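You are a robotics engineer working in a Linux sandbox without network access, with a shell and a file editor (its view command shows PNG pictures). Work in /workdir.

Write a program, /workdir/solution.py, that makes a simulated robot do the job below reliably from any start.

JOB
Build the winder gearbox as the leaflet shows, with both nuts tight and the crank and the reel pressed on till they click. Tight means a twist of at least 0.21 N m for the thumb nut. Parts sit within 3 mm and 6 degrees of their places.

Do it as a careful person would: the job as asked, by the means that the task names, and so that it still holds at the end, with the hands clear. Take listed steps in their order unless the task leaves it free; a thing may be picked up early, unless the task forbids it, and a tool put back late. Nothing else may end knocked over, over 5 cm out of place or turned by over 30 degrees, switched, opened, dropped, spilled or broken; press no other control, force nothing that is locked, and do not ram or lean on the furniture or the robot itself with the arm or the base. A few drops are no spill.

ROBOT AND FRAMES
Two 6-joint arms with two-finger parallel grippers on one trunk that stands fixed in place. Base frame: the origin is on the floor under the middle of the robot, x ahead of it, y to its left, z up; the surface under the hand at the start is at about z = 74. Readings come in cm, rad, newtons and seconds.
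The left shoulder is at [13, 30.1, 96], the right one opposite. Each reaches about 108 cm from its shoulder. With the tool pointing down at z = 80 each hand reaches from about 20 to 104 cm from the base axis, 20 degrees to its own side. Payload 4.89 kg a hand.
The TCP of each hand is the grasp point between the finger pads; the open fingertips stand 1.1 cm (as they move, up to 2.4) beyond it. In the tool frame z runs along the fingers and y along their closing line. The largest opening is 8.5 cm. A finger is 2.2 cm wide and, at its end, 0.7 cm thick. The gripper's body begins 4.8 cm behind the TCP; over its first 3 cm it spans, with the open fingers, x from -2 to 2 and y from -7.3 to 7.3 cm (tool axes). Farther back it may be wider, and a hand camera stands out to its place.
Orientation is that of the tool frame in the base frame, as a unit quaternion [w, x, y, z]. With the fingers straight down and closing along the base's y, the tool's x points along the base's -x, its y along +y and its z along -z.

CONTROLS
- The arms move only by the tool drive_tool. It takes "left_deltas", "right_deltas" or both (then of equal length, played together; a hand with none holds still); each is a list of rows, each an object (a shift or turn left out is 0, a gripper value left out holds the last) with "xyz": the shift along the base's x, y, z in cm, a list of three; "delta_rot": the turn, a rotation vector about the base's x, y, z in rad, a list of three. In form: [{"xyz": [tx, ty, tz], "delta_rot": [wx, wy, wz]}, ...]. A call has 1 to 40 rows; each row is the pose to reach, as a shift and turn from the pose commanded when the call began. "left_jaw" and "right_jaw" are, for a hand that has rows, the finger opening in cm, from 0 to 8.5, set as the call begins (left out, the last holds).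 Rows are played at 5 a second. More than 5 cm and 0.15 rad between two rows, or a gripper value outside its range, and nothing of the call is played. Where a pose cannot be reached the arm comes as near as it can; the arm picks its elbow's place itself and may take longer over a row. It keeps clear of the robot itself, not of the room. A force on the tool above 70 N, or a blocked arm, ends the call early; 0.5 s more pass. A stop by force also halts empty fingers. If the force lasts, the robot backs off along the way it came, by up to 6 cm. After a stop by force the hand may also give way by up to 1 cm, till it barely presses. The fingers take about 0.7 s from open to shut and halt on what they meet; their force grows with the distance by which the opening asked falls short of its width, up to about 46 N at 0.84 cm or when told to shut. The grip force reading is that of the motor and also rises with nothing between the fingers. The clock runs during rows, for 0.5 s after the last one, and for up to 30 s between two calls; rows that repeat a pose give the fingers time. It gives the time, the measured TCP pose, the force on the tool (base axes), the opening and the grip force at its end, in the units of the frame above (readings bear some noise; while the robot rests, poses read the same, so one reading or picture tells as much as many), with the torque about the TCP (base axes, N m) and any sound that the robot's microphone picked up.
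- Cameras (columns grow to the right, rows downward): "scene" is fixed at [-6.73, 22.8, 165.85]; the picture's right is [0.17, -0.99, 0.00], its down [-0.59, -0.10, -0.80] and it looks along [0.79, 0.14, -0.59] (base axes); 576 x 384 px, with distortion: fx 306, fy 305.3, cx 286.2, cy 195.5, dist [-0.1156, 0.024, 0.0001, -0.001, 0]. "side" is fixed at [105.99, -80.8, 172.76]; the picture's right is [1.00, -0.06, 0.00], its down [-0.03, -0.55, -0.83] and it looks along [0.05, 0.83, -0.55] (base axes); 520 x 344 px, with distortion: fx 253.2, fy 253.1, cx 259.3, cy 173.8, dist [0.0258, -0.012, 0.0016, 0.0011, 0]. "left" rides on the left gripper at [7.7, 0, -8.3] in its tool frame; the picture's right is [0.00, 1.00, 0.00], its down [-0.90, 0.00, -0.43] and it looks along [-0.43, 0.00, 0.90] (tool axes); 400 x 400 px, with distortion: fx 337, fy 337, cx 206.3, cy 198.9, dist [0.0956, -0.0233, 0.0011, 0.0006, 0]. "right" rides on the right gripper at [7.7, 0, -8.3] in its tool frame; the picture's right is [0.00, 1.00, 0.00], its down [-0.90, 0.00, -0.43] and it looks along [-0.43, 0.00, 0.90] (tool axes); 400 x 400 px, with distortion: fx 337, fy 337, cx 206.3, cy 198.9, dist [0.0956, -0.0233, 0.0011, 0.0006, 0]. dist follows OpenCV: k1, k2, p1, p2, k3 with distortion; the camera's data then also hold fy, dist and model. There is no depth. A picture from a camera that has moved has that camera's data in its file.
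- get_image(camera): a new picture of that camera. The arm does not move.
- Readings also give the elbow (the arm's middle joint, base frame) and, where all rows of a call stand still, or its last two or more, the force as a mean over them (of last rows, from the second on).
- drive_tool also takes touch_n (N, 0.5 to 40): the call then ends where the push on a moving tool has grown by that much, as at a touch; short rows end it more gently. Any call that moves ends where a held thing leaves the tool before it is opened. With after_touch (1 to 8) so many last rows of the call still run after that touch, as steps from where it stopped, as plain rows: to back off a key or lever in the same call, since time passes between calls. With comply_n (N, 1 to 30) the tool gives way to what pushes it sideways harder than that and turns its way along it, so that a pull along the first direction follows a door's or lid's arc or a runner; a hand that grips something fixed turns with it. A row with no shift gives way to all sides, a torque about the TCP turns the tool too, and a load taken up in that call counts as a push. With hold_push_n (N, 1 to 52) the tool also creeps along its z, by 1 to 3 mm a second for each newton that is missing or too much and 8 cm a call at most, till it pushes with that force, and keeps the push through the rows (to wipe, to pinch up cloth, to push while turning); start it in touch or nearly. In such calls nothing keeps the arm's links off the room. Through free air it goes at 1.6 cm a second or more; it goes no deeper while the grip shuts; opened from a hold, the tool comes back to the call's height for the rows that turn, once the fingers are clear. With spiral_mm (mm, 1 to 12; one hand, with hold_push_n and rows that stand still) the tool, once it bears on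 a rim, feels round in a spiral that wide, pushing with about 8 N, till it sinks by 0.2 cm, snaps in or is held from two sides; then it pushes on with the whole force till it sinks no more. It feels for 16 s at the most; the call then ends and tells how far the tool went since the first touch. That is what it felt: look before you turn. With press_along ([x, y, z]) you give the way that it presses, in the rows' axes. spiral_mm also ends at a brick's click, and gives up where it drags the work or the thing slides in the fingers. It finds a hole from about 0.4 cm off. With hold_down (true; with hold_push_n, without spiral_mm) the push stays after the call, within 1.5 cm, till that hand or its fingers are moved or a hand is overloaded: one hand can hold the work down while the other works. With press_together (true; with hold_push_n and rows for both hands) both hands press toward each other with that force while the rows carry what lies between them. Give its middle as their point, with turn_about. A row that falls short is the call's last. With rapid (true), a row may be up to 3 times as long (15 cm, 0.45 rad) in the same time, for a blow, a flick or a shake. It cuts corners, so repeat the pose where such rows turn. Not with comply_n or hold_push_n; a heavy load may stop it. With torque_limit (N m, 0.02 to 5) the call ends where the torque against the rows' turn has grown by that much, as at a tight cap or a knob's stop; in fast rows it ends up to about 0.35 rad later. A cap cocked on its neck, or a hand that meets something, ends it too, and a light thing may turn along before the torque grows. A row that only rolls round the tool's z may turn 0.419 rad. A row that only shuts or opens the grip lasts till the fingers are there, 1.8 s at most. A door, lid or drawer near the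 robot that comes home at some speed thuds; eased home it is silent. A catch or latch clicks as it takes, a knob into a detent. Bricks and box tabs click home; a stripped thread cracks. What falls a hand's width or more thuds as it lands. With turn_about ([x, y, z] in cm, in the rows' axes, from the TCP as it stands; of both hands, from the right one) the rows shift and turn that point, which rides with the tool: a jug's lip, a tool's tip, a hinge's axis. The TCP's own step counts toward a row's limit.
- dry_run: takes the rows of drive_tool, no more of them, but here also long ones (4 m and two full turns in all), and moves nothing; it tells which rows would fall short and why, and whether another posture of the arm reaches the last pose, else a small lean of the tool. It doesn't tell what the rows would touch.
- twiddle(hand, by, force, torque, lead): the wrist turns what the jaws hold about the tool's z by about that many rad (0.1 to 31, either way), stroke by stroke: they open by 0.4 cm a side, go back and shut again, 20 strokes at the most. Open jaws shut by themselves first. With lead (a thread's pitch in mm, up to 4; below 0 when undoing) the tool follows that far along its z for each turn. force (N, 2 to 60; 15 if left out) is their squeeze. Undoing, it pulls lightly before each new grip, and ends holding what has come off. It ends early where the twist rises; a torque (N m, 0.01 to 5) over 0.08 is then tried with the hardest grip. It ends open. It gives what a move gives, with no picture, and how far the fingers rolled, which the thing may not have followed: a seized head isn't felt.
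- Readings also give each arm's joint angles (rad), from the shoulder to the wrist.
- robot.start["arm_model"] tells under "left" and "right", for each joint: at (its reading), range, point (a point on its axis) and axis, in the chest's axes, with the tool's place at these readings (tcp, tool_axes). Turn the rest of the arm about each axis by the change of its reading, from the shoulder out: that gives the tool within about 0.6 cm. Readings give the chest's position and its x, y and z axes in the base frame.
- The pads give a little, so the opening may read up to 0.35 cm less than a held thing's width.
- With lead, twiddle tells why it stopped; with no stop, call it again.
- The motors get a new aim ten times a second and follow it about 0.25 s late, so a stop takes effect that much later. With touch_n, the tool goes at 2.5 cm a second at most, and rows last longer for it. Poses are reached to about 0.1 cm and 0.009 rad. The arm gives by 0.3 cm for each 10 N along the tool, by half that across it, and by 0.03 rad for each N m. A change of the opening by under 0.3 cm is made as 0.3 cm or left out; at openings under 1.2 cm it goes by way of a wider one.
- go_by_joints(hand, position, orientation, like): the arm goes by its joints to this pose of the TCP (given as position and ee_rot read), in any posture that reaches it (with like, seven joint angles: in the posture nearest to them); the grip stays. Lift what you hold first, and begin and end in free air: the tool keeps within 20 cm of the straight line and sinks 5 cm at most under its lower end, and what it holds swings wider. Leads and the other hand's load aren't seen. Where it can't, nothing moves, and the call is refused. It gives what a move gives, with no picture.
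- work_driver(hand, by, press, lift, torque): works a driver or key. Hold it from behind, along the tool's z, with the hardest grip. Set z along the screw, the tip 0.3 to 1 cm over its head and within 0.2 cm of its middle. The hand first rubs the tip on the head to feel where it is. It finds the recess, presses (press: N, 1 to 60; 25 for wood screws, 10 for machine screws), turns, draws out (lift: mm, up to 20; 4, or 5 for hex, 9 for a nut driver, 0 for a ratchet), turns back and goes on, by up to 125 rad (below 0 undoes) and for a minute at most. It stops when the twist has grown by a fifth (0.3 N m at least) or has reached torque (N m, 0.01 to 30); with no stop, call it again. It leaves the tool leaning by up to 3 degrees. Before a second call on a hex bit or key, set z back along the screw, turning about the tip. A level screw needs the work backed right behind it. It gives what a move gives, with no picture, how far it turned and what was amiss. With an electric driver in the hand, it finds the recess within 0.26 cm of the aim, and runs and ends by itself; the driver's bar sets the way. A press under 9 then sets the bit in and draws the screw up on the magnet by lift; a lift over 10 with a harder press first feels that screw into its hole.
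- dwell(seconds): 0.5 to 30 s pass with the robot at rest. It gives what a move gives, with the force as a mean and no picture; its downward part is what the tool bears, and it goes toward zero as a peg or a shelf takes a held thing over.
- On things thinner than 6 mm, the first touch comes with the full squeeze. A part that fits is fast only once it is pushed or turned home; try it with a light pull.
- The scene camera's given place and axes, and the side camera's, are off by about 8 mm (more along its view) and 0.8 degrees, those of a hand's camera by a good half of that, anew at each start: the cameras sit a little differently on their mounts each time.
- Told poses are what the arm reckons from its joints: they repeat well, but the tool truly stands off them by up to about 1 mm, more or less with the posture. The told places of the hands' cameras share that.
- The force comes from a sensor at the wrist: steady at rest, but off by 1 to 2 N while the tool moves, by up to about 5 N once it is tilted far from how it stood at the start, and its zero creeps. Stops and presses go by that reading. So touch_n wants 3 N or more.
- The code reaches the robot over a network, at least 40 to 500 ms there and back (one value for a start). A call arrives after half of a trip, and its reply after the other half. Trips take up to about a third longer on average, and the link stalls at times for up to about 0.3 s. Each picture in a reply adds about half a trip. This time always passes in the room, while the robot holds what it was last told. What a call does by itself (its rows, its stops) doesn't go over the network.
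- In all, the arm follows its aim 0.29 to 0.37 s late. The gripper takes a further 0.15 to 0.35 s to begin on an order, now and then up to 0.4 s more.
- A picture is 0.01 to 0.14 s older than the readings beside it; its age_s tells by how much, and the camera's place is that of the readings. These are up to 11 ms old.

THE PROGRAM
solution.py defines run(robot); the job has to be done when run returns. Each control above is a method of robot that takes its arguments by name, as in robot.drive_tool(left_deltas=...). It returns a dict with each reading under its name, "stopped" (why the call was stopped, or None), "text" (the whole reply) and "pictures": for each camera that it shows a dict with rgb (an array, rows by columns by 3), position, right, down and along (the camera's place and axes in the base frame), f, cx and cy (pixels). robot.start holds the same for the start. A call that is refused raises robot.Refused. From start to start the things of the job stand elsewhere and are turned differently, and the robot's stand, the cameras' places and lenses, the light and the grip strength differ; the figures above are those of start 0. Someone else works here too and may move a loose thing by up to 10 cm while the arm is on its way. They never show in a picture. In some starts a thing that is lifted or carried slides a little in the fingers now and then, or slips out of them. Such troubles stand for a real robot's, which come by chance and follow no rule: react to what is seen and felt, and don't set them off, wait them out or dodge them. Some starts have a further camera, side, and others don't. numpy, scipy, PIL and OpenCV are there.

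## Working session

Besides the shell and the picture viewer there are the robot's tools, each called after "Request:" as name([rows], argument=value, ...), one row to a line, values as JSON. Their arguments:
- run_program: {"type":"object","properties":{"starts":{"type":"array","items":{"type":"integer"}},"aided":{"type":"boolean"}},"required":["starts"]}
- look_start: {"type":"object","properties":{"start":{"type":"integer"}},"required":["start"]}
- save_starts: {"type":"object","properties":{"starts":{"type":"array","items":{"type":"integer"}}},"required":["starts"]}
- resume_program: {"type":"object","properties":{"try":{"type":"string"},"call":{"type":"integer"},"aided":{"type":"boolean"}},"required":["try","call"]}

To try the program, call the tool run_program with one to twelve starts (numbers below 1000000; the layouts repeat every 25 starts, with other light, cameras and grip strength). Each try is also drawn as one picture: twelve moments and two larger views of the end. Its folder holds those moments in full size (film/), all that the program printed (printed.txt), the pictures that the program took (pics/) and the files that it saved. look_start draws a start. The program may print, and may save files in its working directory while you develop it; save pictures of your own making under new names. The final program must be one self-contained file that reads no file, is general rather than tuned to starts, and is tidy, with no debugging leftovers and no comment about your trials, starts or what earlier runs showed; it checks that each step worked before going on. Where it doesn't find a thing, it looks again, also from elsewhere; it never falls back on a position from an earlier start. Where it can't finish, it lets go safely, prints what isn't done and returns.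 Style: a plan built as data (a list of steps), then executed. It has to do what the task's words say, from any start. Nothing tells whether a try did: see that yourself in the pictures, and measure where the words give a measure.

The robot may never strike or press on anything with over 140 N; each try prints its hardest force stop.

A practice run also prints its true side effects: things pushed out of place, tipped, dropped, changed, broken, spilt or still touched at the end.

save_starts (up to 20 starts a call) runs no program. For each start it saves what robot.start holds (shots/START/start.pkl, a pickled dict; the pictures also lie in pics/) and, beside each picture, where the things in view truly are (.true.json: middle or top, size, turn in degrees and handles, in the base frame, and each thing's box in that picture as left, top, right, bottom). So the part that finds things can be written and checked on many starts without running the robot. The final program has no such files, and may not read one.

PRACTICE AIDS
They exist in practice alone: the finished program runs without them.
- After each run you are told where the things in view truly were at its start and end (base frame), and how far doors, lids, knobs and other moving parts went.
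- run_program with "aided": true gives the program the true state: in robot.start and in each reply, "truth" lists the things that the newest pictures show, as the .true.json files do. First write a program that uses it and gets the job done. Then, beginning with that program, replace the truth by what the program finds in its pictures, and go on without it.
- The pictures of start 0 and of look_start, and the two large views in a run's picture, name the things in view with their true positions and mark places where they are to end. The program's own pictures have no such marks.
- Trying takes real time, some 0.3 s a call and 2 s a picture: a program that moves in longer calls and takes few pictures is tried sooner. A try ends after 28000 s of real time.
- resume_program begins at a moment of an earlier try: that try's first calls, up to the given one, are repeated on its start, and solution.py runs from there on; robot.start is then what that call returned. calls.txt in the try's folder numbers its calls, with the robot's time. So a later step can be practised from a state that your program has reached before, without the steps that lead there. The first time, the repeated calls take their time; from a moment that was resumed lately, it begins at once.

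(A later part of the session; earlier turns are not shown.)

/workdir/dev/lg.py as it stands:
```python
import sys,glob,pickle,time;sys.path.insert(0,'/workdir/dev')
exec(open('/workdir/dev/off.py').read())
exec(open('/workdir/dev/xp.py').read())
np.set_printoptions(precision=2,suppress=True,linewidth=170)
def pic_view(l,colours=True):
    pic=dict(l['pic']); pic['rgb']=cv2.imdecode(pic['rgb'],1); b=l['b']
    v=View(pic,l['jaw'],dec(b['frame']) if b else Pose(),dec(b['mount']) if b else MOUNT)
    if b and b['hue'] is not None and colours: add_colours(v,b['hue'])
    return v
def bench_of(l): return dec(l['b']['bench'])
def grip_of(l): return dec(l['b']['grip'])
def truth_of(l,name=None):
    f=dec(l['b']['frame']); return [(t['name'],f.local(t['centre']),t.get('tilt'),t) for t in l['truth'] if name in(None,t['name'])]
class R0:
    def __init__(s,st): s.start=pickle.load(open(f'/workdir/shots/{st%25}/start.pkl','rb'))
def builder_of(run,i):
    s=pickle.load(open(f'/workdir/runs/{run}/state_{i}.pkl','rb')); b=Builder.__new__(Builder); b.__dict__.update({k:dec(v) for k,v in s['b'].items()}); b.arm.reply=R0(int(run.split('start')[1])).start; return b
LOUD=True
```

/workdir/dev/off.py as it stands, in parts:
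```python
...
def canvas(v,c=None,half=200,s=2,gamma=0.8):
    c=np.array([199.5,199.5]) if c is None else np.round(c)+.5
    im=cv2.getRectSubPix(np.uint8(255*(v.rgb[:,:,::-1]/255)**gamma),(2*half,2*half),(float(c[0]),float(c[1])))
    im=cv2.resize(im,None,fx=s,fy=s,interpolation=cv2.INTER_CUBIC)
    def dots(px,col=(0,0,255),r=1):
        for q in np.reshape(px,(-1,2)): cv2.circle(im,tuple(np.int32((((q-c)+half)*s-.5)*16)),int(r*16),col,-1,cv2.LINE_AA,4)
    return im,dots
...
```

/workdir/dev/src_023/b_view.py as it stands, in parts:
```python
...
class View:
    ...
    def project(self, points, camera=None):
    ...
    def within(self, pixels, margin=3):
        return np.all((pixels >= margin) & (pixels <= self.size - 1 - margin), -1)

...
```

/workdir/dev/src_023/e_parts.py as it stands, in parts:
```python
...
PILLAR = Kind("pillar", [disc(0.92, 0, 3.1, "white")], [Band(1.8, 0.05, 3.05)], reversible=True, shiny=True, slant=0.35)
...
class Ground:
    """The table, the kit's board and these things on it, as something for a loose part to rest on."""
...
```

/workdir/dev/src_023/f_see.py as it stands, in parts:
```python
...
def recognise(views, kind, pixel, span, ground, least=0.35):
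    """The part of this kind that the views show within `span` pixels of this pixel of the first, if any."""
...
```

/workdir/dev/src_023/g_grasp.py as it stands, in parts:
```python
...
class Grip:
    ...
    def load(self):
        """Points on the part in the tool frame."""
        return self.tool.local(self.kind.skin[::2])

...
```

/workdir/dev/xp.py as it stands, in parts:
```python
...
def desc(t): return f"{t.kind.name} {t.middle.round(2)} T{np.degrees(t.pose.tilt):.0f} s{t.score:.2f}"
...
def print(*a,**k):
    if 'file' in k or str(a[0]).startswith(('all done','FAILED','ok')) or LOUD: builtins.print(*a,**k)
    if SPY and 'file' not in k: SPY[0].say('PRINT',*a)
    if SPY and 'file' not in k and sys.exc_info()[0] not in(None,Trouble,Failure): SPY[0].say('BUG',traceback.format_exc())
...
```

Request:
run_program(starts=[200,204,206,207,209,213,214,241,217,220,223,224], aided=true)

```text
start 200: the program ran to its end; ended at 1422 s after 567 calls; force stops 0; side effects: none; picture: runs/027_start200/film.png
truly, at the start (base frame, cm): crank gear middle [81.2, 56.6, 77.5], turned 162.0 degrees; short spacer middle [57.5, 10.5, 75.5], turned -35.0 degrees; long spacer middle [64.8, 16.8, 76.0], turned 104.0 degrees; double gear middle [87.9, 47.6, 76.0], turned -70.0 degrees; double gear middle [100.2, 58.7, 75.7], turned -79.0 degrees; reel gear middle [73.3, 51.1, 76.5], turned -157.0 degrees; short spacer middle [55.2, 8.6, 75.5], turned -20.0 degrees; metal pillar middle [60.7, 15.7, 76.5], turned -59.0 degrees; metal pillar middle [54.2, 4.9, 75.5], turned 18.0 degrees; acrylic cover middle [81.0, 27.9, 76.5], turned -135.0 degrees; thumb nut middle [52.9, 32.2, 75.2], turned 38.0 degrees; thumb nut middle [54.5, 20.6, 75.7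], turned 120.0 degrees; crank middle [45.3, 22.0, 75.9], turned 105.0 degrees; take-up reel middle [89.2, 25.8, 75.8], turned 49.0 degrees; address label middle [52.5, -3.7, 81.5], turned -135.0 degrees; label feeder middle [55.9, -7.1, 77.7], turned -135.0 degrees
truly, at the end (base frame, cm): steel axle middle [71.2, 35.1, 78.3], turned -102.0 degrees; steel axle middle [73.9, 37.7, 78.3], turned -105.0 degrees; crank gear middle [76.6, 40.4, 79.5], turned -155.0 degrees; double gear middle [73.8, 37.8, 78.0], turned -50.0 degrees; double gear middle [71.2, 35.1, 79.0], turned -154.0 degrees; acrylic cover middle [72.5, 36.4, 80.4], turned -135.0 degrees; thumb nut middle [80.5, 44.3, 81.4], turned 73.0 degrees; thumb nut middle [64.6, 28.5, 81.4], turned 162.0 degrees; crank middle [75.6, 39.4, 82.6], turned -135.0 degrees; take-up reel middle [68.5, 32.4, 82.2], turned -38.0 degrees; gearbox base middle [72.5, 36.4, 78.6], turned -135.0 degrees; gearbox kit board middle [75.3, 33.6, 75.1], turned -135.0 degrees; address label middle [52.5, -3.7, 81.5], turned -135.0 degrees; gearbox leaflet middle [106.3, 15.1, 87.3], turned -131.0 degrees; label feeder middle [55.9, -7.1, 77.7], turned -135.0 degrees; dice pack middle [110.3, 55.2, 74.9], turned -131.0 degrees
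all done 1422

start 204: the program ran to its end; ended at 131 s after 55 calls; force stops 0; side effects: none; picture: runs/027_start204/film.png
truly, at the start (base frame, cm): steel axle middle [102.7, 40.4, 77.5], turned -135.0 degrees; steel axle middle [99.8, 37.6, 77.5], turned -135.0 degrees; steel axle middle [97.0, 34.8, 77.5], turned -135.0 degrees; steel axle middle [94.2, 32.0, 77.5], turned -135.0 degrees; crank gear middle [98.6, 49.8, 77.5], turned -19.0 degrees; short spacer middle [55.9, 17.2, 75.5], turned 95.0 degrees; long spacer middle [55.2, 1.0, 76.0], turned 94.0 degrees; double gear middle [92.8, 41.2, 76.0], turned -91.0 degrees; double gear middle [95.7, 56.1, 75.7], turned 36.0 degrees; reel gear middle [88.6, 49.3, 76.5], turned 118.0 degrees; metal pillar middle [63.5, 30.4, 76.5], turned 169.0 degrees; metal pillar middle [44.9, 9.5, 76.5], turned 89.0 degrees; acrylic cover middle [81.0, 20.9, 76.5], turned -135.0 degrees; thumb nut middle [67.9, 35.1, 75.7], turned -140.0 degrees; thumb nut middle [52.7, 12.8, 75.7], turned -173.0 degrees; crank middle [58.5, 27.8, 75.9], turned -66.0 degrees
truly, at the end (base frame, cm): crank gear middle [98.6, 49.8, 77.5], turned -19.0 degrees; short spacer middle [55.9, 17.2, 75.5], turned 95.0 degrees; long spacer middle [55.2, 1.0, 76.0], turned 94.0 degrees; double gear middle [92.8, 41.2, 76.0], turned -91.0 degrees; double gear middle [95.7, 56.1, 75.7], turned 36.0 degrees; reel gear middle [88.6, 49.3, 76.5], turned 118.0 degrees; short spacer middle [54.1, 20.7, 75.5], turned 118.0 degrees; metal pillar middle [63.5, 30.4, 76.5], turned 169.0 degrees; metal pillar middle [44.9, 9.5, 76.5], turned 89.0 degrees; acrylic cover middle [81.0, 20.9, 76.5], turned -135.0 degrees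; thumb nut middle [67.9, 35.1, 75.7], turned -140.0 degrees; thumb nut middle [52.7, 12.8, 75.7], turned -173.0 degrees; crank middle [58.5, 27.8, 75.9], turned -66.0 degrees; take-up reel middle [69.7, 4.9, 76.1], turned -118.0 degrees; address label middle [52.5, -10.8, 81.5], turned -135.0 degrees; label feeder middle [55.9, -14.2, 77.7], turned -135.0 degrees
FAILED at 0    raise Failure("too many attempts have failed")
<run_path>.Failure: too many attempts have failed

start 206: the program ran to its end; ended at 1193 s after 469 calls; force stops 0; side effects: none; picture: runs/027_start206/film.png
truly, at the start (base frame, cm): steel axle middle [102.7, 40.4, 77.5], turned -135.0 degrees; steel axle middle [99.8, 37.6, 77.5], turned -135.0 degrees; steel axle middle [97.0, 34.8, 77.5], turned -135.0 degrees; steel axle middle [94.2, 32.0, 77.5], turned -135.0 degrees; crank gear middle [91.6, 40.4, 77.5], turned -58.0 degrees; short spacer middle [40.1, 10.3, 74.5], turned -109.0 degrees; long spacer middle [64.6, 34.9, 76.0], turned 136.0 degrees; double gear middle [68.9, 37.9, 76.0], turned -148.0 degrees; double gear middle [88.2, 49.6, 76.0], turned -58.0 degrees; reel gear middle [81.7, 55.2, 76.1], turned -152.0 degrees; metal pillar middle [50.9, 20.1, 76.5], turned -148.0 degrees; metal pillar middle [68.4, 16.5, 76.5], turned 39.0 degrees; acrylic cover middle [81.0, 20.9, 76.5], turned -135.0 degrees; thumb nut middle [54.9, 22.8, 75.7], turned -177.0 degrees; thumb nut middle [59.3, 5.8, 75.7], turned -148.0 degrees; crank middle [55.1, 0.0, 75.9], turned 93.0 degrees
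truly, at the end (base frame, cm): steel axle middle [71.1, 28.0, 78.3], turned -90.0 degrees; steel axle middle [73.8, 30.6, 78.3], turned -89.0 degrees; crank gear middle [76.5, 33.3, 79.5], turned -35.0 degrees; short spacer middle [73.8, 30.6, 79.5], turned -69.0 degrees; long spacer middle [68.4, 25.3, 78.0], turned 178.0 degrees; double gear middle [73.8, 30.6, 78.0], turned -103.0 degrees; double gear middle [71.1, 28.0, 79.0], turned -36.0 degrees; reel gear middle [68.4, 25.3, 80.5], turned -117.0 degrees; metal pillar middle [64.5, 21.4, 78.5], turned -90.0 degrees; metal pillar middle [80.4, 37.2, 78.5], turned 128.0 degrees; acrylic cover middle [72.5, 29.3, 80.4], turned -135.0 degrees; thumb nut middle [80.4, 37.2, 81.4], turned -138.0 degrees; thumb nut middle [64.5, 21.4, 81.4], turned -85.0 degrees; crank middle [75.5, 32.3, 82.6], turned -135.0 degrees; take-up reel middle [68.4, 25.3, 82.2], turned 6.0 degrees; gearbox base middle [72.5, 29.3, 78.6], turned -135.0 degrees
all done 1192

start 207: the program ran to its end; ended at 1814 s after 772 calls; force stops 0; side effects: none; picture: runs/027_start207/film.png
truly, at the start (base frame, cm): steel axle middle [102.7, 40.4, 77.5], turned -135.0 degrees; steel axle middle [99.8, 37.6, 77.5], turned -135.0 degrees; steel axle middle [97.0, 34.8, 77.5], turned -135.0 degrees; steel axle middle [94.2, 32.0, 77.5], turned -135.0 degrees; crank gear middle [70.0, 38.3, 77.5], turned -82.0 degrees; short spacer middle [58.3, 5.7, 75.5], turned -161.0 degrees; long spacer middle [53.4, 4.0, 76.0], turned 120.0 degrees; double gear middle [77.4, 47.2, 76.0], turned 139.0 degrees; double gear middle [97.9, 44.1, 76.0], turned -164.0 degrees; reel gear middle [83.9, 51.6, 76.5], turned 100.0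 degrees; short spacer middle [54.2, 8.8, 75.5], turned 125.0 degrees; metal pillar middle [53.0, 22.1, 76.5], turned -110.0 degrees; metal pillar middle [62.8, 13.2, 76.5], turned 20.0 degrees; acrylic cover middle [81.0, 20.9, 76.5], turned -135.0 degrees; thumb nut middle [59.7, 29.1, 75.7], turned 109.0 degrees; thumb nut middle [44.5, 7.9, 75.1], turned 86.0 degrees
truly, at the end (base frame, cm): steel axle middle [71.1, 28.1, 78.3], turned -90.0 degrees; steel axle middle [73.9, 30.7, 78.3], turned -90.0 degrees; double gear middle [73.9, 30.7, 78.0], turned -178.0 degrees; double gear middle [71.1, 28.1, 79.0], turned -128.0 degrees; reel gear middle [68.5, 25.4, 80.5], turned 133.0 degrees; metal pillar middle [64.6, 21.5, 78.5], turned -53.0 degrees; acrylic cover middle [72.5, 29.4, 80.4], turned -135.0 degrees; thumb nut middle [80.4, 37.3, 81.4], turned 138.0 degrees; thumb nut middle [64.6, 21.5, 81.4], turned -156.0 degrees; crank middle [75.5, 32.5, 82.6], turned -138.0 degrees; take-up reel middle [68.5, 25.4, 82.2], turned -62.0 degrees; gearbox base middle [72.5, 29.4, 78.6], turned -135.0 degrees; gearbox kit board middle [75.3, 26.5, 75.1], turned -135.0 degrees; address label middle [52.5, -10.8, 81.5], turned -135.0 degrees; label feeder middle [55.9, -14.2, 77.7], turned -135.0 degrees; gearbox leaflet middle [96.6, -1.9, 87.3], turned -131.0 degrees
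all done 1814

start 209: the program ran to its end; ended at 1229 s after 518 calls; force stops 0; side effects: none; picture: runs/027_start209/film.png
truly, at the start (base frame, cm): steel axle middle [93.5, 45.4, 77.5], turned -135.0 degrees; steel axle middle [90.7, 42.6, 77.5], turned -135.0 degrees; crank gear middle [68.8, 52.8, 77.5], turned 113.0 degrees; short spacer middle [41.2, 25.7, 75.5], turned -123.0 degrees; long spacer middle [55.3, 38.7, 76.0], turned -27.0 degrees; double gear middle [76.9, 58.7, 76.0], turned 141.0 degrees; double gear middle [97.1, 56.9, 76.0], turned 61.0 degrees; reel gear middle [87.3, 46.2, 76.5], turned -30.0 degrees; short spacer middle [63.9, 24.6, 75.5], turned 158.0 degrees; metal pillar middle [48.0, 35.9, 74.9], turned 45.0 degrees; metal pillar middle [57.6, 27.6, 76.5], turned 74.0 degrees; acrylic cover middle [77.4, 31.5, 76.5], turned -135.0 degrees; thumb nut middle [38.6, 21.1, 75.2], turned 158.0 degrees; thumb nut middle [45.9, 15.9, 75.7], turned -58.0 degrees; crank middle [52.2, 21.8, 75.9], turned 71.0 degrees; take-up reel middle [76.1, 17.8, 75.1], turned -51.0 degrees
truly, at the end (base frame, cm): steel axle middle [67.6, 38.6, 78.3], turned -105.0 degrees; steel axle middle [70.3, 41.3, 78.3], turned -105.0 degrees; steel axle middle [73.0, 44.0, 78.3], turned -106.0 degrees; crank gear middle [73.0, 44.0, 79.5], turned 134.0 degrees; short spacer middle [70.3, 41.3, 79.5], turned -78.0 degrees; long spacer middle [64.9, 35.9, 78.0], turned 5.0 degrees; double gear middle [70.3, 41.3, 78.0], turned 172.0 degrees; double gear middle [67.6, 38.6, 79.0], turned 89.0 degrees; reel gear middle [64.9, 35.9, 80.5], turned 5.0 degrees; short spacer middle [67.6, 38.6, 77.5], turned -138.0 degrees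; metal pillar middle [61.0, 32.0, 78.5], turned 3.0 degrees; metal pillar middle [76.9, 47.8, 78.5], turned 116.0 degrees; acrylic cover middle [69.0, 40.0, 80.4], turned -135.0 degrees; thumb nut middle [61.0, 32.1, 81.4], turned -159.0 degrees; thumb nut middle [76.9, 47.8, 81.4], turned -16.0 degrees; crank middle [72.0, 43.0, 82.6], turned -138.0 degrees
all done 1229

start 213: the program ran to its end; ended at 1215 s after 507 calls; force stops 0; side effects: none; picture: runs/027_start213/film.png
truly, at the start (base frame, cm): crank gear middle [81.2, 49.1, 77.5], turned 9.0 degrees; short spacer middle [70.0, 38.3, 75.5], turned 28.0 degrees; long spacer middle [51.2, 23.9, 75.0], turned 22.0 degrees; double gear middle [87.5, 41.0, 76.0], turned 89.0 degrees; double gear middle [95.4, 56.7, 75.6], turned 4.0 degrees; reel gear middle [102.6, 49.7, 76.2], turned -115.0 degrees; short spacer middle [57.1, 17.0, 75.5], turned -130.0 degrees; metal pillar middle [43.6, 16.0, 75.5], turned 92.0 degrees; metal pillar middle [55.8, 11.4, 76.5], turned 147.0 degrees; acrylic cover middle [81.0, 20.9, 76.5], turned -135.0 degrees; thumb nut middle [48.8, 14.8, 75.7], turned 72.0 degrees; thumb nut middle [63.8, 35.8, 75.3], turned 180.0 degrees; crank middle [45.2, 7.7, 75.5], turned -164.0 degrees; take-up reel middle [79.7, 5.9, 75.1], turned -82.0 degrees; address label middle [52.5, -10.8, 81.5], turned -135.0 degrees; label feeder middle [55.9, -14.2, 77.7], turned -135.0 degrees
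truly, at the end (base frame, cm): steel axle middle [71.2, 28.0, 78.3], turned -90.0 degrees; steel axle middle [73.8, 30.7, 78.3], turned -91.0 degrees; crank gear middle [76.5, 33.4, 79.5], turned 75.0 degrees; double gear middle [73.8, 30.7, 78.0], turned 101.0 degrees; double gear middle [71.2, 27.9, 79.0], turned 62.0 degrees; reel gear middle [68.5, 25.3, 80.5], turned -86.0 degrees; metal pillar middle [64.5, 21.4, 78.5], turned 150.0 degrees; metal pillar middle [80.4, 37.2, 78.5], turned -150.0 degrees; acrylic cover middle [72.5, 29.3, 80.4], turned -135.0 degrees; thumb nut middle [64.5, 21.4, 81.4], turned 129.0 degrees; thumb nut middle [80.4, 37.3, 81.4], turned -149.0 degrees; crank middle [75.6, 32.4, 82.6], turned -134.0 degrees; take-up reel middle [68.5, 25.3, 82.2], turned -19.0 degrees; gearbox base middle [72.5, 29.3, 78.6], turned -135.0 degrees; gearbox kit board middle [75.3, 26.5, 75.1], turned -135.0 degrees; address label middle [52.5, -10.8, 81.5], turned -135.0 degrees
all done 1216

start 214: the program ran to its end; ended at 646 s after 345 calls; force stops 0; side effects: none; picture: runs/027_start214/film.png
truly, at the start (base frame, cm): steel axle middle [94.2, 32.0, 77.5], turned -135.0 degrees; crank gear middle [78.8, 49.3, 77.5], turned -171.0 degrees; short spacer middle [71.9, 16.5, 75.5], turned 114.0 degrees; long spacer middle [53.7, 2.3, 76.0], turned 167.0 degrees; double gear middle [89.8, 39.6, 76.0], turned -135.0 degrees; double gear middle [96.4, 48.4, 76.0], turned -134.0 degrees; reel gear middle [88.5, 54.7, 76.5], turned 47.0 degrees; short spacer middle [53.7, 16.3, 75.5], turned -71.0 degrees; metal pillar middle [63.6, 36.6, 75.5], turned -179.0 degrees; metal pillar middle [70.0, 45.2, 74.9],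 turned -135.0 degrees; acrylic cover middle [81.0, 20.9, 76.5], turned -135.0 degrees; thumb nut middle [50.6, 20.9, 75.7], turned -172.0 degrees; thumb nut middle [59.5, 28.6, 75.7], turned -17.0 degrees; crank middle [46.2, 9.5, 75.9], turned 24.0 degrees; take-up reel middle [81.1, 8.1, 75.1], turned -15.0 degrees; address label middle [52.5, -10.8, 81.5], turned -135.0 degrees
truly, at the end (base frame, cm): crank gear middle [76.6, 33.3, 79.5], turned -132.0 degrees; double gear middle [73.8, 30.7, 78.0], turned -95.0 degrees; double gear middle [71.2, 28.0, 79.0], turned -95.0 degrees; reel gear middle [68.6, 25.3, 80.5], turned 84.0 degrees; metal pillar middle [80.4, 37.3, 78.5], turned -146.0 degrees; metal pillar middle [70.0, 45.2, 74.9], turned -135.0 degrees; acrylic cover middle [81.0, 20.9, 76.5], turned -135.0 degrees; thumb nut middle [50.6, 20.9, 75.7], turned -172.0 degrees; thumb nut middle [59.5, 28.6, 75.7], turned -17.0 degrees; crank middle [46.2, 9.5, 75.9], turned 24.0 degrees; take-up reel middle [81.1, 8.1, 75.1], turned -15.0 degrees; dice pack middle [110.3, 48.1, 74.9], turned -131.0 degrees; badge tin middle [116.0, 42.4, 74.8], turned -145.0 degrees; gearbox kit board middle [75.3, 26.5, 75.1], turned -135.0 degrees; gearbox base middle [72.5, 29.3, 78.6], turned -135.0 degrees; motor lead middle [114.1, 72.9, 74.3]
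FAILED at 16 find
    raise Failure(f"no {kind.name} is to be seen")
<run_path>.Failure: no pillar is to be seen

start 241: the program ran to its end; ended at 1248 s after 495 calls; force stops 0; side effects: none; picture: runs/027_start241/film.png
truly, at the start (base frame, cm): steel axle middle [93.5, 45.4, 77.5], turned -135.0 degrees; steel axle middle [90.7, 42.6, 77.5], turned -135.0 degrees; crank gear middle [82.2, 64.3, 77.5], turned 164.0 degrees; short spacer middle [49.4, 9.4, 74.5], turned 160.0 degrees; long spacer middle [44.7, 28.4, 76.0], turned 117.0 degrees; double gear middle [67.5, 50.8, 76.0], turned -69.0 degrees; double gear middle [91.4, 53.2, 76.0], turned -50.0 degrees; reel gear middle [91.1, 67.3, 76.3], turned 39.0 degrees; metal pillar middle [47.4, 17.7, 76.5], turned 177.0 degrees; metal pillar middle [52.9, 32.7, 76.5], turned 30.0 degrees; acrylic cover middle [77.4, 31.5, 76.5], turned -135.0 degrees; thumb nut middle [47.5, 34.1, 75.0], turned -52.0 degrees; thumb nut middle [54.7, 37.5, 75.7], turned 35.0 degrees; crank middle [42.5, 22.0, 75.9], turned 33.0 degrees; take-up reel middle [72.6, 14.6, 75.6], turned 32.0 degrees; address label middle [49.0, -0.2, 81.5], turned -135.0 degrees
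truly, at the end (base frame, cm): steel axle middle [67.6, 38.6, 78.3], turned -106.0 degrees; steel axle middle [70.2, 41.3, 78.3], turned -105.0 degrees; crank gear middle [73.0, 44.0, 79.5], turned -173.0 degrees; short spacer middle [70.2, 41.3, 79.5], turned -46.0 degrees; long spacer middle [64.9, 36.0, 78.0], turned 151.0 degrees; double gear middle [70.2, 41.3, 78.0], turned -40.0 degrees; double gear middle [67.6, 38.6, 79.0], turned -24.0 degrees; reel gear middle [64.9, 36.0, 80.5], turned 54.0 degrees; metal pillar middle [61.0, 32.1, 78.5], turned -125.0 degrees; metal pillar middle [76.8, 47.9, 78.5], turned 71.0 degrees; acrylic cover middle [68.9, 40.0, 80.4], turned -135.0 degrees; thumb nut middle [61.0, 32.1, 81.4], turned -15.0 degrees; thumb nut middle [76.8, 47.9, 81.4], turned 73.0 degrees; crank middle [72.0, 43.0, 82.6], turned -135.0 degrees; take-up reel middle [64.9, 36.0, 82.2], turned 87.0 degrees; gearbox base middle [68.9, 40.0, 78.6], turned -135.0 degrees
all done 1248

start 217: the program ran to its end; ended at 1362 s after 494 calls; force stops 0; side effects: none; picture: runs/027_start217/film.png
truly, at the start (base frame, cm): crank gear middle [86.3, 45.5, 77.5], turned -167.0 degrees; short spacer middle [53.2, 3.7, 75.5], turned 17.0 degrees; long spacer middle [58.8, 24.2, 76.0], turned 119.0 degrees; double gear middle [89.8, 39.6, 76.0], turned -135.0 degrees; double gear middle [96.2, 46.0, 76.0], turned -115.0 degrees; reel gear middle [83.8, 56.2, 76.3], turned 63.0 degrees; short spacer middle [61.2, 15.6, 75.5], turned 4.0 degrees; metal pillar middle [41.5, 14.6, 75.5], turned 40.0 degrees; metal pillar middle [56.3, 30.9, 74.9], turned -135.0 degrees; acrylic cover middle [81.0, 20.9, 76.5], turned -135.0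 degrees; thumb nut middle [65.7, 10.5, 75.7], turned 17.0 degrees; thumb nut middle [73.9, 41.1, 75.7], turned 143.0 degrees; crank middle [47.7, 11.6, 75.9], turned 47.0 degrees; take-up reel middle [63.0, 0.8, 76.1], turned -159.0 degrees; address label middle [52.5, -10.8, 81.5], turned -135.0 degrees; label feeder middle [55.9, -14.2, 77.7], turned -135.0 degrees
truly, at the end (base frame, cm): steel axle middle [71.1, 28.0, 78.3], turned -90.0 degrees; steel axle middle [73.8, 30.7, 78.3], turned -80.0 degrees; crank gear middle [76.5, 33.4, 79.5], turned -124.0 degrees; double gear middle [73.9, 30.7, 78.0], turned -95.0 degrees; double gear middle [71.1, 28.0, 79.0], turned -85.0 degrees; reel gear middle [68.5, 25.3, 80.5], turned 92.0 degrees; metal pillar middle [64.6, 21.4, 78.5], turned 101.0 degrees; acrylic cover middle [72.5, 29.4, 80.4], turned -135.0 degrees; thumb nut middle [80.4, 37.2, 81.4], turned 72.0 degrees; thumb nut middle [64.6, 21.4, 81.4], turned -146.0 degrees; crank middle [75.5, 32.4, 82.6], turned -134.0 degrees; take-up reel middle [68.5, 25.3, 82.2], turned -90.0 degrees; gearbox base middle [72.5, 29.3, 78.6], turned -135.0 degrees; gearbox kit board middle [75.3, 26.5, 75.1], turned -135.0 degrees; address label middle [52.5, -10.8, 81.5], turned -135.0 degrees; label feeder middle [55.9, -14.2, 77.7], turned -135.0 degrees
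all done 1362

start 220: the program ran to its end; ended at 2047 s after 783 calls; force stops 0; side effects: none; picture: runs/027_start220/film.png
truly, at the start (base frame, cm): steel axle middle [102.7, 40.4, 77.5], turned -135.0 degrees; steel axle middle [99.8, 37.6, 77.5], turned -135.0 degrees; steel axle middle [97.0, 34.8, 77.5], turned -135.0 degrees; steel axle middle [94.2, 32.0, 77.5], turned -135.0 degrees; crank gear middle [84.1, 41.7, 77.5], turned -3.0 degrees; short spacer middle [63.0, 32.5, 75.5], turned 66.0 degrees; long spacer middle [63.0, 37.3, 74.7], turned 40.0 degrees; double gear middle [71.9, 45.2, 75.6], turned 25.0 degrees; double gear middle [93.6, 50.3, 76.0], turned -179.0 degrees; reel gear middle [87.8, 58.1, 76.5], turned -1.0 degrees; short spacer middle [65.1, 11.5, 75.5], turned -125.0 degrees; metal pillar middle [89.0, 36.3, 76.5], turned 24.0 degrees; metal pillar middle [51.1, 19.2, 76.5], turned -38.0 degrees; acrylic cover middle [81.0, 20.9, 76.5], turned -135.0 degrees; thumb nut middle [54.7, 16.1, 75.7], turned 130.0 degrees; thumb nut middle [40.6, 14.9, 74.8], turned 1.0 degrees
truly, at the end (base frame, cm): steel axle middle [71.1, 28.1, 78.3], turned -90.0 degrees; steel axle middle [73.8, 30.7, 78.3], turned -88.0 degrees; double gear middle [73.8, 30.7, 78.0], turned 80.0 degrees; double gear middle [71.1, 28.1, 79.0], turned -157.0 degrees; metal pillar middle [64.6, 21.5, 78.5], turned 76.0 degrees; acrylic cover middle [72.5, 29.4, 80.4], turned -135.0 degrees; thumb nut middle [80.4, 37.3, 81.4], turned 180.0 degrees; thumb nut middle [64.5, 21.5, 81.4], turned -142.0 degrees; crank middle [75.5, 32.5, 82.6], turned -136.0 degrees; take-up reel middle [68.4, 25.4, 82.2], turned 88.0 degrees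; gearbox base middle [72.5, 29.4, 78.6], turned -135.0 degrees; gearbox kit board middle [75.3, 26.5, 75.1], turned -135.0 degrees; address label middle [52.5, -10.8, 81.5], turned -135.0 degrees; label feeder middle [55.9, -14.2, 77.7], turned -135.0 degrees; gearbox leaflet middle [95.9, 0.2, 87.3], turned -136.0 degrees; dice pack middle [110.3, 48.1, 74.9], turned -131.0 degrees
all done 2047

start 223: the program ran to its end; ended at 1269 s after 515 calls; force stops 0; side effects: none; picture: runs/027_start223/film.png
truly, at the start (base frame, cm): steel axle middle [102.7, 40.4, 77.5], turned -135.0 degrees; steel axle middle [99.8, 37.6, 77.5], turned -135.0 degrees; steel axle middle [97.0, 34.8, 77.5], turned -135.0 degrees; steel axle middle [94.2, 32.0, 77.5], turned -135.0 degrees; crank gear middle [92.9, 56.4, 77.5], turned 136.0 degrees; short spacer middle [53.3, 4.0, 75.5], turned -124.0 degrees; long spacer middle [59.2, 24.4, 76.0], turned 41.0 degrees; double gear middle [74.6, 44.2, 76.0], turned 145.0 degrees; double gear middle [92.6, 38.8, 76.0], turned -150.0 degrees; reel gear middle [86.3, 51.0, 76.5], turned -170.0 degrees; metal pillar middle [49.5, 8.1, 76.5], turned -14.0 degrees; metal pillar middle [42.7, 6.8, 74.9], turned 136.0 degrees; acrylic cover middle [81.0, 20.9, 76.5], turned -135.0 degrees; thumb nut middle [54.0, 22.1, 75.7], turned -90.0 degrees; thumb nut middle [55.4, 9.7, 75.7], turned -132.0 degrees; crank middle [60.3, 33.4, 75.5], turned 14.0 degrees
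truly, at the end (base frame, cm): steel axle middle [71.2, 27.9, 78.3], turned -90.0 degrees; steel axle middle [73.8, 30.7, 78.3], turned -88.0 degrees; double gear middle [73.8, 30.7, 78.0], turned -177.0 degrees; double gear middle [71.2, 27.9, 79.0], turned -122.0 degrees; metal pillar middle [80.5, 37.2, 78.5], turned 58.0 degrees; metal pillar middle [64.6, 21.4, 78.5], turned -129.0 degrees; acrylic cover middle [72.5, 29.3, 80.4], turned -135.0 degrees; thumb nut middle [80.4, 37.2, 81.4], turned -51.0 degrees; thumb nut middle [64.6, 21.4, 81.4], turned -85.0 degrees; crank middle [75.6, 32.4, 82.6], turned -135.0 degrees; take-up reel middle [68.5, 25.3, 82.2], turned -155.0 degrees; gearbox base middle [72.5, 29.3, 78.6], turned -135.0 degrees; gearbox kit board middle [75.3, 26.5, 75.1], turned -135.0 degrees; address label middle [52.5, -10.8, 81.5], turned -135.0 degrees; label feeder middle [55.9, -14.2, 77.7], turned -135.0 degrees; gearbox leaflet middle [102.2, 8.3, 87.3], turned -136.0 degrees
all done 1269

start 224: the program ran to its end; ended at 1295 s after 507 calls; force stops 0; side effects: none; picture: runs/027_start224/film.png
truly, at the start (base frame, cm): steel axle middle [101.2, -44.0, 77.5], turned -180.0 degrees; steel axle middle [97.2, -44.0, 77.5], turned -180.0 degrees; steel axle middle [93.2, -44.0, 77.5], turned -180.0 degrees; steel axle middle [89.2, -44.0, 77.5], turned -180.0 degrees; crank gear middle [84.5, -23.8, 77.5], turned 4.0 degrees; short spacer middle [83.6, -38.0, 75.5], turned -142.0 degrees; long spacer middle [39.1, -25.4, 76.0], turned 162.0 degrees; double gear middle [91.7, -21.1, 76.0], turned 90.0 degrees; double gear middle [94.6, -33.3, 76.0], turned -90.0 degrees; reel gear middle [101.9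, -22.4, 76.5], turned -82.0 degrees; short spacer middle [60.5, -23.3, 75.5], turned 42.0 degrees; metal pillar middle [35.5, -33.4, 74.9], turned -90.0 degrees; metal pillar middle [39.4, -21.0, 76.5], turned -179.0 degrees; acrylic cover middle [72.0, -42.5, 76.5], turned -180.0 degrees; thumb nut middle [50.1, -19.6, 75.2], turned -73.0 degrees; thumb nut middle [56.6, -32.1, 75.7], turned 98.0 degrees
truly, at the end (base frame, cm): steel axle middle [70.1, -30.4, 78.3], turned -165.0 degrees; steel axle middle [73.9, -30.4, 78.3], turned -165.0 degrees; crank gear middle [77.7, -30.4, 79.5], turned 6.0 degrees; double gear middle [73.9, -30.4, 78.0], turned 87.0 degrees; double gear middle [70.1, -30.4, 79.0], turned -97.0 degrees; reel gear middle [66.4, -30.4, 80.5], turned -92.0 degrees; metal pillar middle [60.8, -30.4, 78.5], turned -99.0 degrees; metal pillar middle [83.2, -30.4, 78.5], turned 165.0 degrees; acrylic cover middle [72.1, -30.4, 80.4], turned 180.0 degrees; thumb nut middle [60.8, -30.4, 81.4], turned -95.0 degrees; thumb nut middle [83.2, -30.5, 81.4], turned 89.0 degrees; crank middle [76.3, -30.4, 82.6], turned 179.0 degrees; take-up reel middle [66.4, -30.4, 82.2], turned 101.0 degrees; gearbox base middle [72.0, -30.5, 78.6], turned 180.0 degrees; gearbox kit board middle [72.0, -34.5, 75.1], turned -180.0 degrees; gearbox leaflet middle [75.3, -70.8, 87.3], turned -180.0 degrees
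all done 1294
```

```bash
cd /workdir; for d in runs/027_start*; do echo == $d; grep "PRINT\|BUG\|  ! " $d/trace.txt | grep -v "snap\|twiddle" | cut -c1-170 | head -14; done
```

```text
== runs/027_start200
[40 t108 p15]   ! drive_tool the left tool went since the first touch: [-0.21, -0.13, -0.01] stopped in row 3 (left hand): it sank and bears again, or is held from two si
[57 t135 p18]   ! drive_tool the left tool went since the first touch: [-0.05, -0.05, -1.04] stopped in row 3 (left hand): it sank and bears again, or is held from two si
[74 t164 p21]   ! drive_tool the left tool went since the first touch: [0.01, -0.01, -0.99] stopped in row 3 (left hand): it sank and bears again, or is held from two sid
[91 t194 p24]   ! drive_tool the left tool went since the first touch: [-0.02, -0.01, -1.01] stopped in row 3 (left hand): it sank and bears again, or is held from two si
[284 t553 p67]   ! drive_tool the left tool went since the first touch: [-0.04, 0.0, -5.04] stopped in row 3 (left hand): it sank and bears again, or is held from two sid
[305 t596 p72]   ! drive_tool the left tool went since the first touch: [-0.06, 0.05, -0.01] stopped in row 3 (left hand): it sank and bears again, or is held from two si
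[326 t635 p77]   ! drive_tool the left tool went since the first touch: [-0.06, -0.07, 0.0] stopped in row 3 (left hand): it sank and bears again, or is held from two sid
[432 t1167 p96]   ! drive_tool the left tool went since the first touch: [-0.04, -0.05, -0.7] stopped in row 3 (left hand): it sank and bears again, or is held from two s
[478 t1249 p104] PRINT fit the reel at x = +5.7 cm: the reel has slid in the fingers
[499 t1292 p108] PRINT fit the reel at x = +5.7 cm: the reel has slid in the fingers
[519 t1330 p112] PRINT fit the reel at x = +5.7 cm: the reel has slid in the fingers
[567 t1422 p118] PRINT all done 1422
== runs/027_start204
[28 t54 p13] PRINT fit the axle at x = -5.7 cm: the fingers cannot get at the axle
[31 t88 p13] PRINT fit the axle at x = -5.7 cm: the fingers cannot get at the axle
[34 t94 p13] PRINT fit the axle at x = -5.7 cm: the fingers cannot get at the axle
[37 t99 p13] PRINT fit the axle at x = -5.7 cm: the fingers cannot get at the axle
[40 t104 p13] PRINT fit the axle at x = -5.7 cm: the fingers cannot get at the axle
[43 t110 p13] PRINT fit the axle at x = -5.7 cm: the fingers cannot get at the axle
[46 t115 p13] PRINT fit the axle at x = -5.7 cm: the fingers cannot get at the axle
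[49 t120 p13] PRINT fit the axle at x = -5.7 cm: the fingers cannot get at the axle
[52 t125 p13] PRINT fit the axle at x = -5.7 cm: the fingers cannot get at the axle
[55 t130 p13] PRINT fit the axle at x = -5.7 cm: the fingers cannot get at the axle
[55 t130 p13] PRINT FAILED at 0    raise Failure("too many attempts have failed")
== runs/027_start206
[280 t520 p67]   ! drive_tool the left tool went since the first touch: [-0.03, 0.03, -3.42] head pan, tilt: [0.199, 0.838] stopped in row 3 (left hand): it sank and bear
[409 t1088 p93]   ! drive_tool the left tool went since the first touch: [-0.15, -0.03, 0.03] head pan, tilt: [0.199, 0.838] stopped in row 3 (left hand): it sank and bea
[469 t1192 p103] PRINT all done 1192
== runs/027_start207
[12 t21 p5] PRINT measure: the base plate could not be measured
[24 t44 p9] PRINT measure: the base plate could not be measured
[36 t66 p13] PRINT measure: the base plate could not be measured
[48 t88 p17] PRINT measure: the base plate could not be measured
[208 t472 p63]   ! drive_tool the left tool went since the first touch: [-0.57, -0.09, -3.79] stopped in row 3 (left hand): it sank and bears again, or is held from two s
[229 t512 p68]   ! drive_tool the left tool went since the first touch: [-0.26, -0.2, -3.76] stopped in row 3 (left hand): it sank and bears again, or is held from two si
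[300 t630 p81] PRINT fit the long spacer at x = +5.7 cm: the long spacer will not stand upright
[315 t655 p84]   ! drive_tool heard: thud stopped in row 4 (left hand): the held thing left the tool
[315 t655 p84] PRINT fit the long spacer at x = +5.7 cm: a move was cut short (stopped in row 4 (left hand): the held thing left the tool)
[387 t788 p97] PRINT fit the long spacer at x = +5.7 cm: the long spacer will not stand upright
[439 t892 p107]   ! drive_tool the left tool went since the first touch: [-0.13, -0.03, -1.97] stopped in row 3 (left hand): it sank and bears again, or is held from two 
[460 t935 p112]   ! drive_tool the left tool went since the first touch: [-0.35, -0.05, -3.79] stopped in row 3 (left hand): it sank and bears again, or is held from two 
[481 t979 p117]   ! drive_tool the left tool went since the first touch: [-0.45, -0.01, -2.79] stopped in row 3 (left hand): it sank and bears again, or is held from two 
[502 t1020 p122]   ! drive_tool the left tool went since the first touch: [-0.28, 0.07, -1.79] stopped in row 3 (left hand): it sank and bears again, or is held from two 
== runs/027_start209
[40 t97 p15]   ! drive_tool the left tool went since the first touch: [0.02, 0.0, -0.98] stopped in row 3 (left hand): it sank and bears again, or is held from two sides
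[57 t121 p18]   ! drive_tool the left tool went since the first touch: [0.02, 0.02, -0.96] stopped in row 3 (left hand): it sank and bears again, or is held from two side
[346 t592 p82]   ! drive_tool the left tool went since the first touch: [-0.04, 0.0, -0.61] stopped in row 3 (left hand): it sank and bears again, or is held from two sid
[418 t1048 p95]   ! drive_tool stopped in row 3 (left hand): the held thing left the tool
[418 t1048 p95] PRINT fit the crank at x = -5.7 cm: a move was cut short (stopped in row 3 (left hand): the held thing left the tool)
[518 t1229 p114] PRINT all done 1229
== runs/027_start213
[213 t375 p51]   ! drive_tool heard: thud stopped in row 5 (left hand): the held thing left the tool
[213 t375 p51] PRINT fit the double gear at x = +1.9 cm: a move was cut short (stopped in row 5 (left hand): the held thing left the tool)
[335 t585 p81]   ! drive_tool the left tool went since the first touch: [-0.07, -0.04, -0.02] stopped in row 3 (left hand): it sank and bears again, or is held from two s
[461 t1141 p105]   ! drive_tool the left tool went since the first touch: [-0.12, -0.04, 0.02] stopped in row 3 (left hand): it sank and bears again, or is held from two 
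[507 t1216 p112] PRINT all done 1216
== runs/027_start214
[56 t118 p18]   ! drive_tool the left tool went since the first touch: [-0.08, -0.06, -0.99] stopped in row 3 (left hand): it sank and bears again, or is held from two si
[73 t144 p21]   ! drive_tool the left tool went since the first touch: [-0.05, -0.05, -1.01] stopped in row 3 (left hand): it sank and bears again, or is held from two si
[90 t176 p24]   ! drive_tool the left tool went since the first touch: [-0.17, -0.05, -0.01] stopped in row 3 (left hand): it sank and bears again, or is held from two si
[268 t471 p64]   ! drive_tool the left tool went since the first touch: [-0.06, -0.02, -5.03] stopped in row 3 (left hand): it sank and bears again, or is held from two s
[345 t646 p101] PRINT FAILED at 16 find
== runs/027_start217
[40 t116 p15]   ! drive_tool the left tool went since the first touch: [-0.2, -0.1, -0.01] stopped in row 3 (left hand): it sank and bears again, or is held from two side
[218 t471 p53] PRINT fit the short spacer at x = -1.9 cm: the fingers closed to 0.00 cm, which is not the short spacer
[331 t704 p79]   ! drive_tool the left tool went since the first touch: [0.0, -0.07, 0.0] stopped in row 3 (left hand): it sank and bears again, or is held from two sides
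[494 t1362 p107] PRINT all done 1362
== runs/027_start220
[412 t1029 p94]   ! drive_tool stopped in row 6 (left hand): the held thing left the tool
[412 t1029 p94] PRINT screw on the thumb nut at x = +11.2 cm: a move was cut short (stopped in row 6 (left hand): the held thing left the tool)
[515 t1290 p123] PRINT screw on the thumb nut at x = +11.2 cm: the thumb nut will not stand upright
[582 t1440 p135] PRINT screw on the thumb nut at x = +11.2 cm: the thumb nut will not stand upright
[674 t1814 p152]   ! drive_tool the left tool went since the first touch: [-0.04, 0.06, -0.74] stopped in row 3 (left hand): it sank and bears again, or is held from two 
[700 t1868 p157] PRINT fit the reel at x = +5.7 cm: the reel has slid in the fingers
[720 t1908 p161] PRINT fit the reel at x = +5.7 cm: the reel has slid in the fingers
[740 t1951 p165] PRINT fit the reel at x = +5.7 cm: the reel has slid in the fingers
[763 t2008 p169]   ! drive_tool the left tool went since the first touch: [-0.17, -0.03, 0.02] stopped in row 3 (left hand): it sank and bears again, or is held from two 
[783 t2047 p171] PRINT all done 2047
== runs/027_start223
[40 t98 p15]   ! drive_tool the left tool went since the first touch: [0.13, -0.13, -0.01] stopped in row 3 (left hand): it sank and bears again, or is held from two side
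[57 t130 p18]   ! drive_tool the left tool went since the first touch: [-0.27, -0.08, -0.02] stopped in row 3 (left hand): it sank and bears again, or is held from two si
[74 t157 p21]   ! drive_tool the left tool went since the first touch: [-0.09, -0.01, -1.01] stopped in row 3 (left hand): it sank and bears again, or is held from two si
[91 t184 p24]   ! drive_tool the left tool went since the first touch: [0.0, -0.01, -0.98] stopped in row 3 (left hand): it sank and bears again, or is held from two side
[121 t236 p29] PRINT fit the crank gear at x = -5.7 cm: the crank gear has slid in the fingers
[259 t470 p62] PRINT fit the reel gear at x = +5.7 cm: the reel gear is no longer where it was
[336 t620 p80]   ! drive_tool the left tool went since the first touch: [-0.03, -0.09, -0.01] stopped in row 3 (left hand): it sank and bears again, or is held from two s
[357 t653 p85]   ! drive_tool the left tool went since the first touch: [-0.01, -0.04, -1.9] stopped in row 3 (left hand): it sank and bears again, or is held from two si
[386 t703 p90]   ! drive_tool the left tool went since the first touch: [-0.07, -0.08, -0.65] stopped in row 3 (left hand): it sank and bears again, or is held from two s
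[409 t910 p94]   ! drive_tool the left tool went since the first touch: [-0.06, -0.06, -0.66] stopped in row 3 (left hand): it sank and bears again, or is held from two s
[449 t1150 p101]   ! drive_tool the left tool went since the first touch: [-0.04, -0.01, -0.64] stopped in row 3 (left hand): it sank and bears again, or is held from two
[515 t1269 p108] PRINT all done 1269
== runs/027_start224
[56 t134 p18]   ! drive_tool the right tool went since the first touch: [-0.15, -0.19, -0.02] stopped in row 3 (right hand): it sank and bears again, or is held from two 
[73 t168 p21]   ! drive_tool the right tool went since the first touch: [-0.08, -0.12, -0.01] stopped in row 3 (right hand): it sank and bears again, or is held from two 
[90 t201 p24]   ! drive_tool the right tool went since the first touch: [-0.07, -0.15, -0.01] stopped in row 3 (right hand): it sank and bears again, or is held from two 
[399 t920 p92]   ! drive_tool the right tool went since the first touch: [-0.02, -0.13, 0.04] stopped in row 3 (right hand): it sank and bears again, or is held from two 
[507 t1294 p109] PRINT all done 1294
== runs/027_start241
[40 t103 p15]   ! drive_tool the left tool went since the first touch: [-0.03, 0.03, -1.02] stopped in row 3 (left hand): it sank and bears again, or is held from two sid
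[57 t130 p18]   ! drive_tool the left tool went since the first touch: [0.02, 0.03, -0.98] stopped in row 3 (left hand): it sank and bears again, or is held from two side
[90 t186 p24]   ! drive_tool the left tool went since the first touch: [-0.02, -0.03, -1.02] stopped in row 3 (left hand): it sank and bears again, or is held from two si
[298 t562 p72]   ! drive_tool the left tool went since the first touch: [-0.11, 0.09, -0.01] stopped in row 3 (left hand): it sank and bears again, or is held from two si
[385 t875 p89]   ! drive_tool the left tool went since the first touch: [-0.06, 0.04, -0.61] stopped in row 3 (left hand): it sank and bears again, or is held from two si
[475 t1214 p104]   ! drive_tool the left tool went since the first touch: [-0.03, 0.23, 0.02] stopped in row 3 (left hand): it sank and bears again, or is held from two s
[495 t1248 p106] PRINT all done 1248
```

```bash
cd /workdir; cat > dev/tr.sh <<'E'
#!/bin/bash
# tr.sh run from-call to-call : trace lines
grep -v "^  File\|^    \|the .* tool went since" /workdir/runs/$1/trace.txt | awk -v a=$2 -v b=$3 '{n=substr($1,2)+0; if(n>=a&&n<=b)print}' | sed 's/survey cpu \([0-9]*\).*CLUTTER/survey cpu \1 CLUTTER/' | cut -c1-${4:-200}
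E
chmod +x dev/tr.sh; dev/tr.sh 027_start204 0 27 700; grep "survey" runs/027_start214/trace.txt | sed 's/; /\n/g' | grep "pillar\|survey cpu" | cut -c1-90; dev/tr.sh 027_start214 270 346 | grep -v survey; python3 - <<'E'
exec(open('/workdir/dev/lg.py').read())
L=load('027_start204'); ims=[]
for n in (5,6,7):
    v=pic_view(L[n]); ims.append(np.vstack([np.uint8(v.rgb[:,:,::-1]),np.dstack([np.uint8(255*v.colours[c]) for c in('white','wood','yellow')])]))
cv2.imwrite('/tmp/a.png',cv2.resize(np.hstack(ims),None,fx=.8,fy=.8,interpolation=cv2.INTER_AREA))
E
```

```text
<run_path>.Failure: too many attempts have failed

<run_path>.Failure: too many attempts have failed

[28 t47 p13]   survey cpu 28 axle [-17.15  13.5    2.5 ] T0 s1.00
pillar [  1.11 -11.39   0.55] T0 s0.95
pillar [-37.82  11.45   0.8 ] T38 s0.52
pillar [-38.18  13.59   0.55] T0 s0.52
pillar [-40.62  11.33   0.63] T38 s0.51
pillar [12.35 19.72  0.77] T34 s0.51
pillar [39.17 17.93  0.84] T29 s0.49 CLUTTER [([44.0, 19.0], [6.6, 7.9, 4.0])]
[289 t499 p73]   survey cpu 15 cover [ 0.  12.   1.5] T0 s1.00
pillar [-14.87  12.54   1.8 ] T31 s0.64
pillar [-38.29  13.02   0.83] T31 s0.54
pillar [-40.51  11.28   0.55] T39 s0.52 CLUTTER [([44.0, 19.0], [6.6, 7.6, 4.0])]
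[313 t553 p85]   survey cpu 19 cover [ 0.  12.   1.5] T0 s1.00
pillar [-40.19  13.83  -0.08] T90 s0.60
pillar [12.95 20.4   0.78] T35 s0.56
pillar [13.74 18.07  1.71] T29 s0.55
pillar [11.67 15.96  1.75] T35 s0.55
[341 t620 p99]   survey cpu 19 cover [ 0.  12.   1.5] T0 s1.00
pillar [-38.49  12.93   0.81] T24 s0.54
pillar [-40.87  11.12   0.74] T34 s0.50 CLUTTER [([-10.0, -12.0], [1.2, 0.9, 1.5]), ([54.0
[272 t475 p65]   left truth-est [-0.1  -0.14 -0.13] T0
[272 t475 p65] STEP 16 fit the pillar at x = +11.2 cm
[293 t521 p75]   inspect pillar [-14.87  12.54   1.8 ] T31 s0.64 -> None truth-est [  3.58 -12.67   1.62] T0
[297 t527 p77]   inspect pillar [-38.29  13.02   0.83] T31 s0.54 -> None truth-est [ 26.99 -13.15   2.59] T0
[317 t580 p87]   inspect pillar [-40.19  13.83  -0.08] T90 s0.60 -> None truth-est [ 28.9  -13.97   3.5 ] T0
[321 t588 p89]   inspect pillar [12.95 20.4   0.78] T35 s0.56 -> None truth-est [-24.25 -20.54   2.64] T0
[325 t594 p91]   inspect pillar [11.67 15.96  1.75] T35 s0.55 -> None truth-est [-22.97 -16.1    1.67] T0
[345 t646 p101]   inspect pillar [-38.49  12.93   0.81] T24 s0.54 -> None truth-est [ 27.19 -13.07   2.6 ] T0
[345 t646 p101] Traceback (most recent call last):
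[345 t646 p101] PRINT FAILED at 16 find
```

View /tmp/a.png

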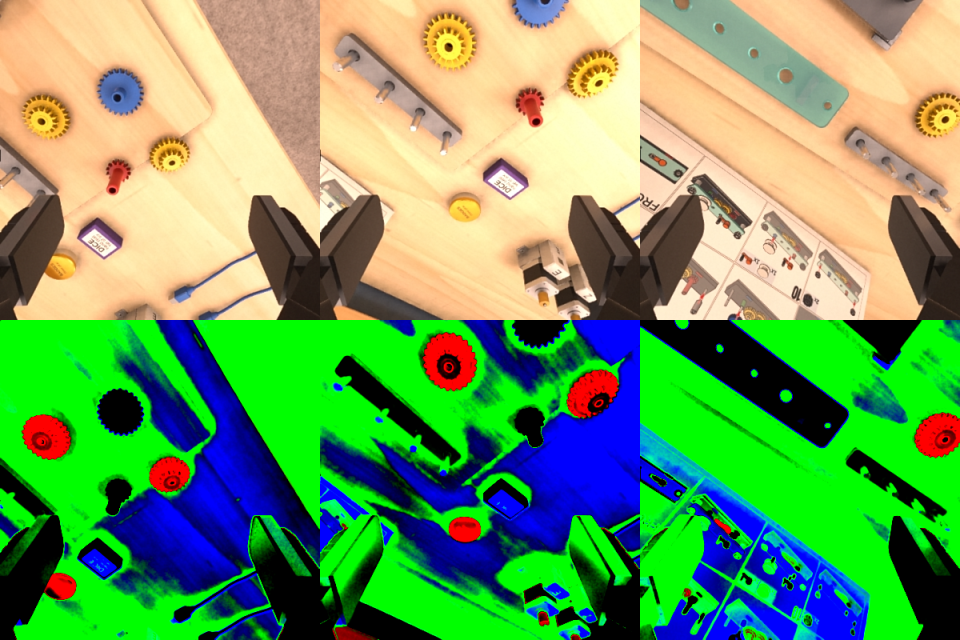

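```bash
cd /workdir; python3 - <<'E'
exec(open('/workdir/dev/lg.py').read())
L=load('027_start214'); ims=[]; c=np.array([-9.5,-13,-.1]); o=[]
for n,l in enumerate(L):
    if 'survey' not in l['name']: continue
    v=pic_view(l,False)
    if not v.within(v.project(c),5): continue
    v=pic_view(l); px=v.project(c); o.append((n,px.round().tolist(),bool(v.hidden[int(px[1]),int(px[0])])))
    if len(ims)<6:
        im,d=canvas(v,px,30,3); w=cv2.resize(cv2.getRectSubPix(np.uint8(255*v.colours['white']),(60,60),tuple(np.round(px)+.5)),None,fx=3,fy=3); ims.append(np.vstack([im,np.dstack([w]*3)]))
        t=recognise([v],PILLAR,px,12,Ground([]),.1); print(n,t and desc(t))
print(o); a=np.hstack(ims)
L=load('027_start207'); b=np.hstack([cv2.resize(np.uint8(pic_view(l,False).rgb[:,:,::-1]),(270,270),interpolation=cv2.INTER_AREA) for l in L[1:5]])
W=max(a.shape[1],b.shape[1]); cv2.imwrite('/tmp/a.png',np.vstack([np.pad(x,((0,0),(0,W-x.shape[1]),(0,0))) for x in(a,b)]))
E
```

```text
8 pillar [ -9.5  -12.96  -0.08] T90 s0.74
68 pillar [ -9.49 -12.94  -0.08] T90 s0.78
80 pillar [ -9.48 -12.97  -0.08] T90 s0.64
81 pillar [ -7.94 -12.05   0.55] T0 s0.36
94 pillar [ -9.46 -12.93  -0.08] T90 s0.86
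[(8, [266.0, 76.0], False), (68, [266.0, 77.0], False), (80, [302.0, 143.0], False), (81, [330.0, 301.0], True), (94, [185.0, 59.0], False)]
```

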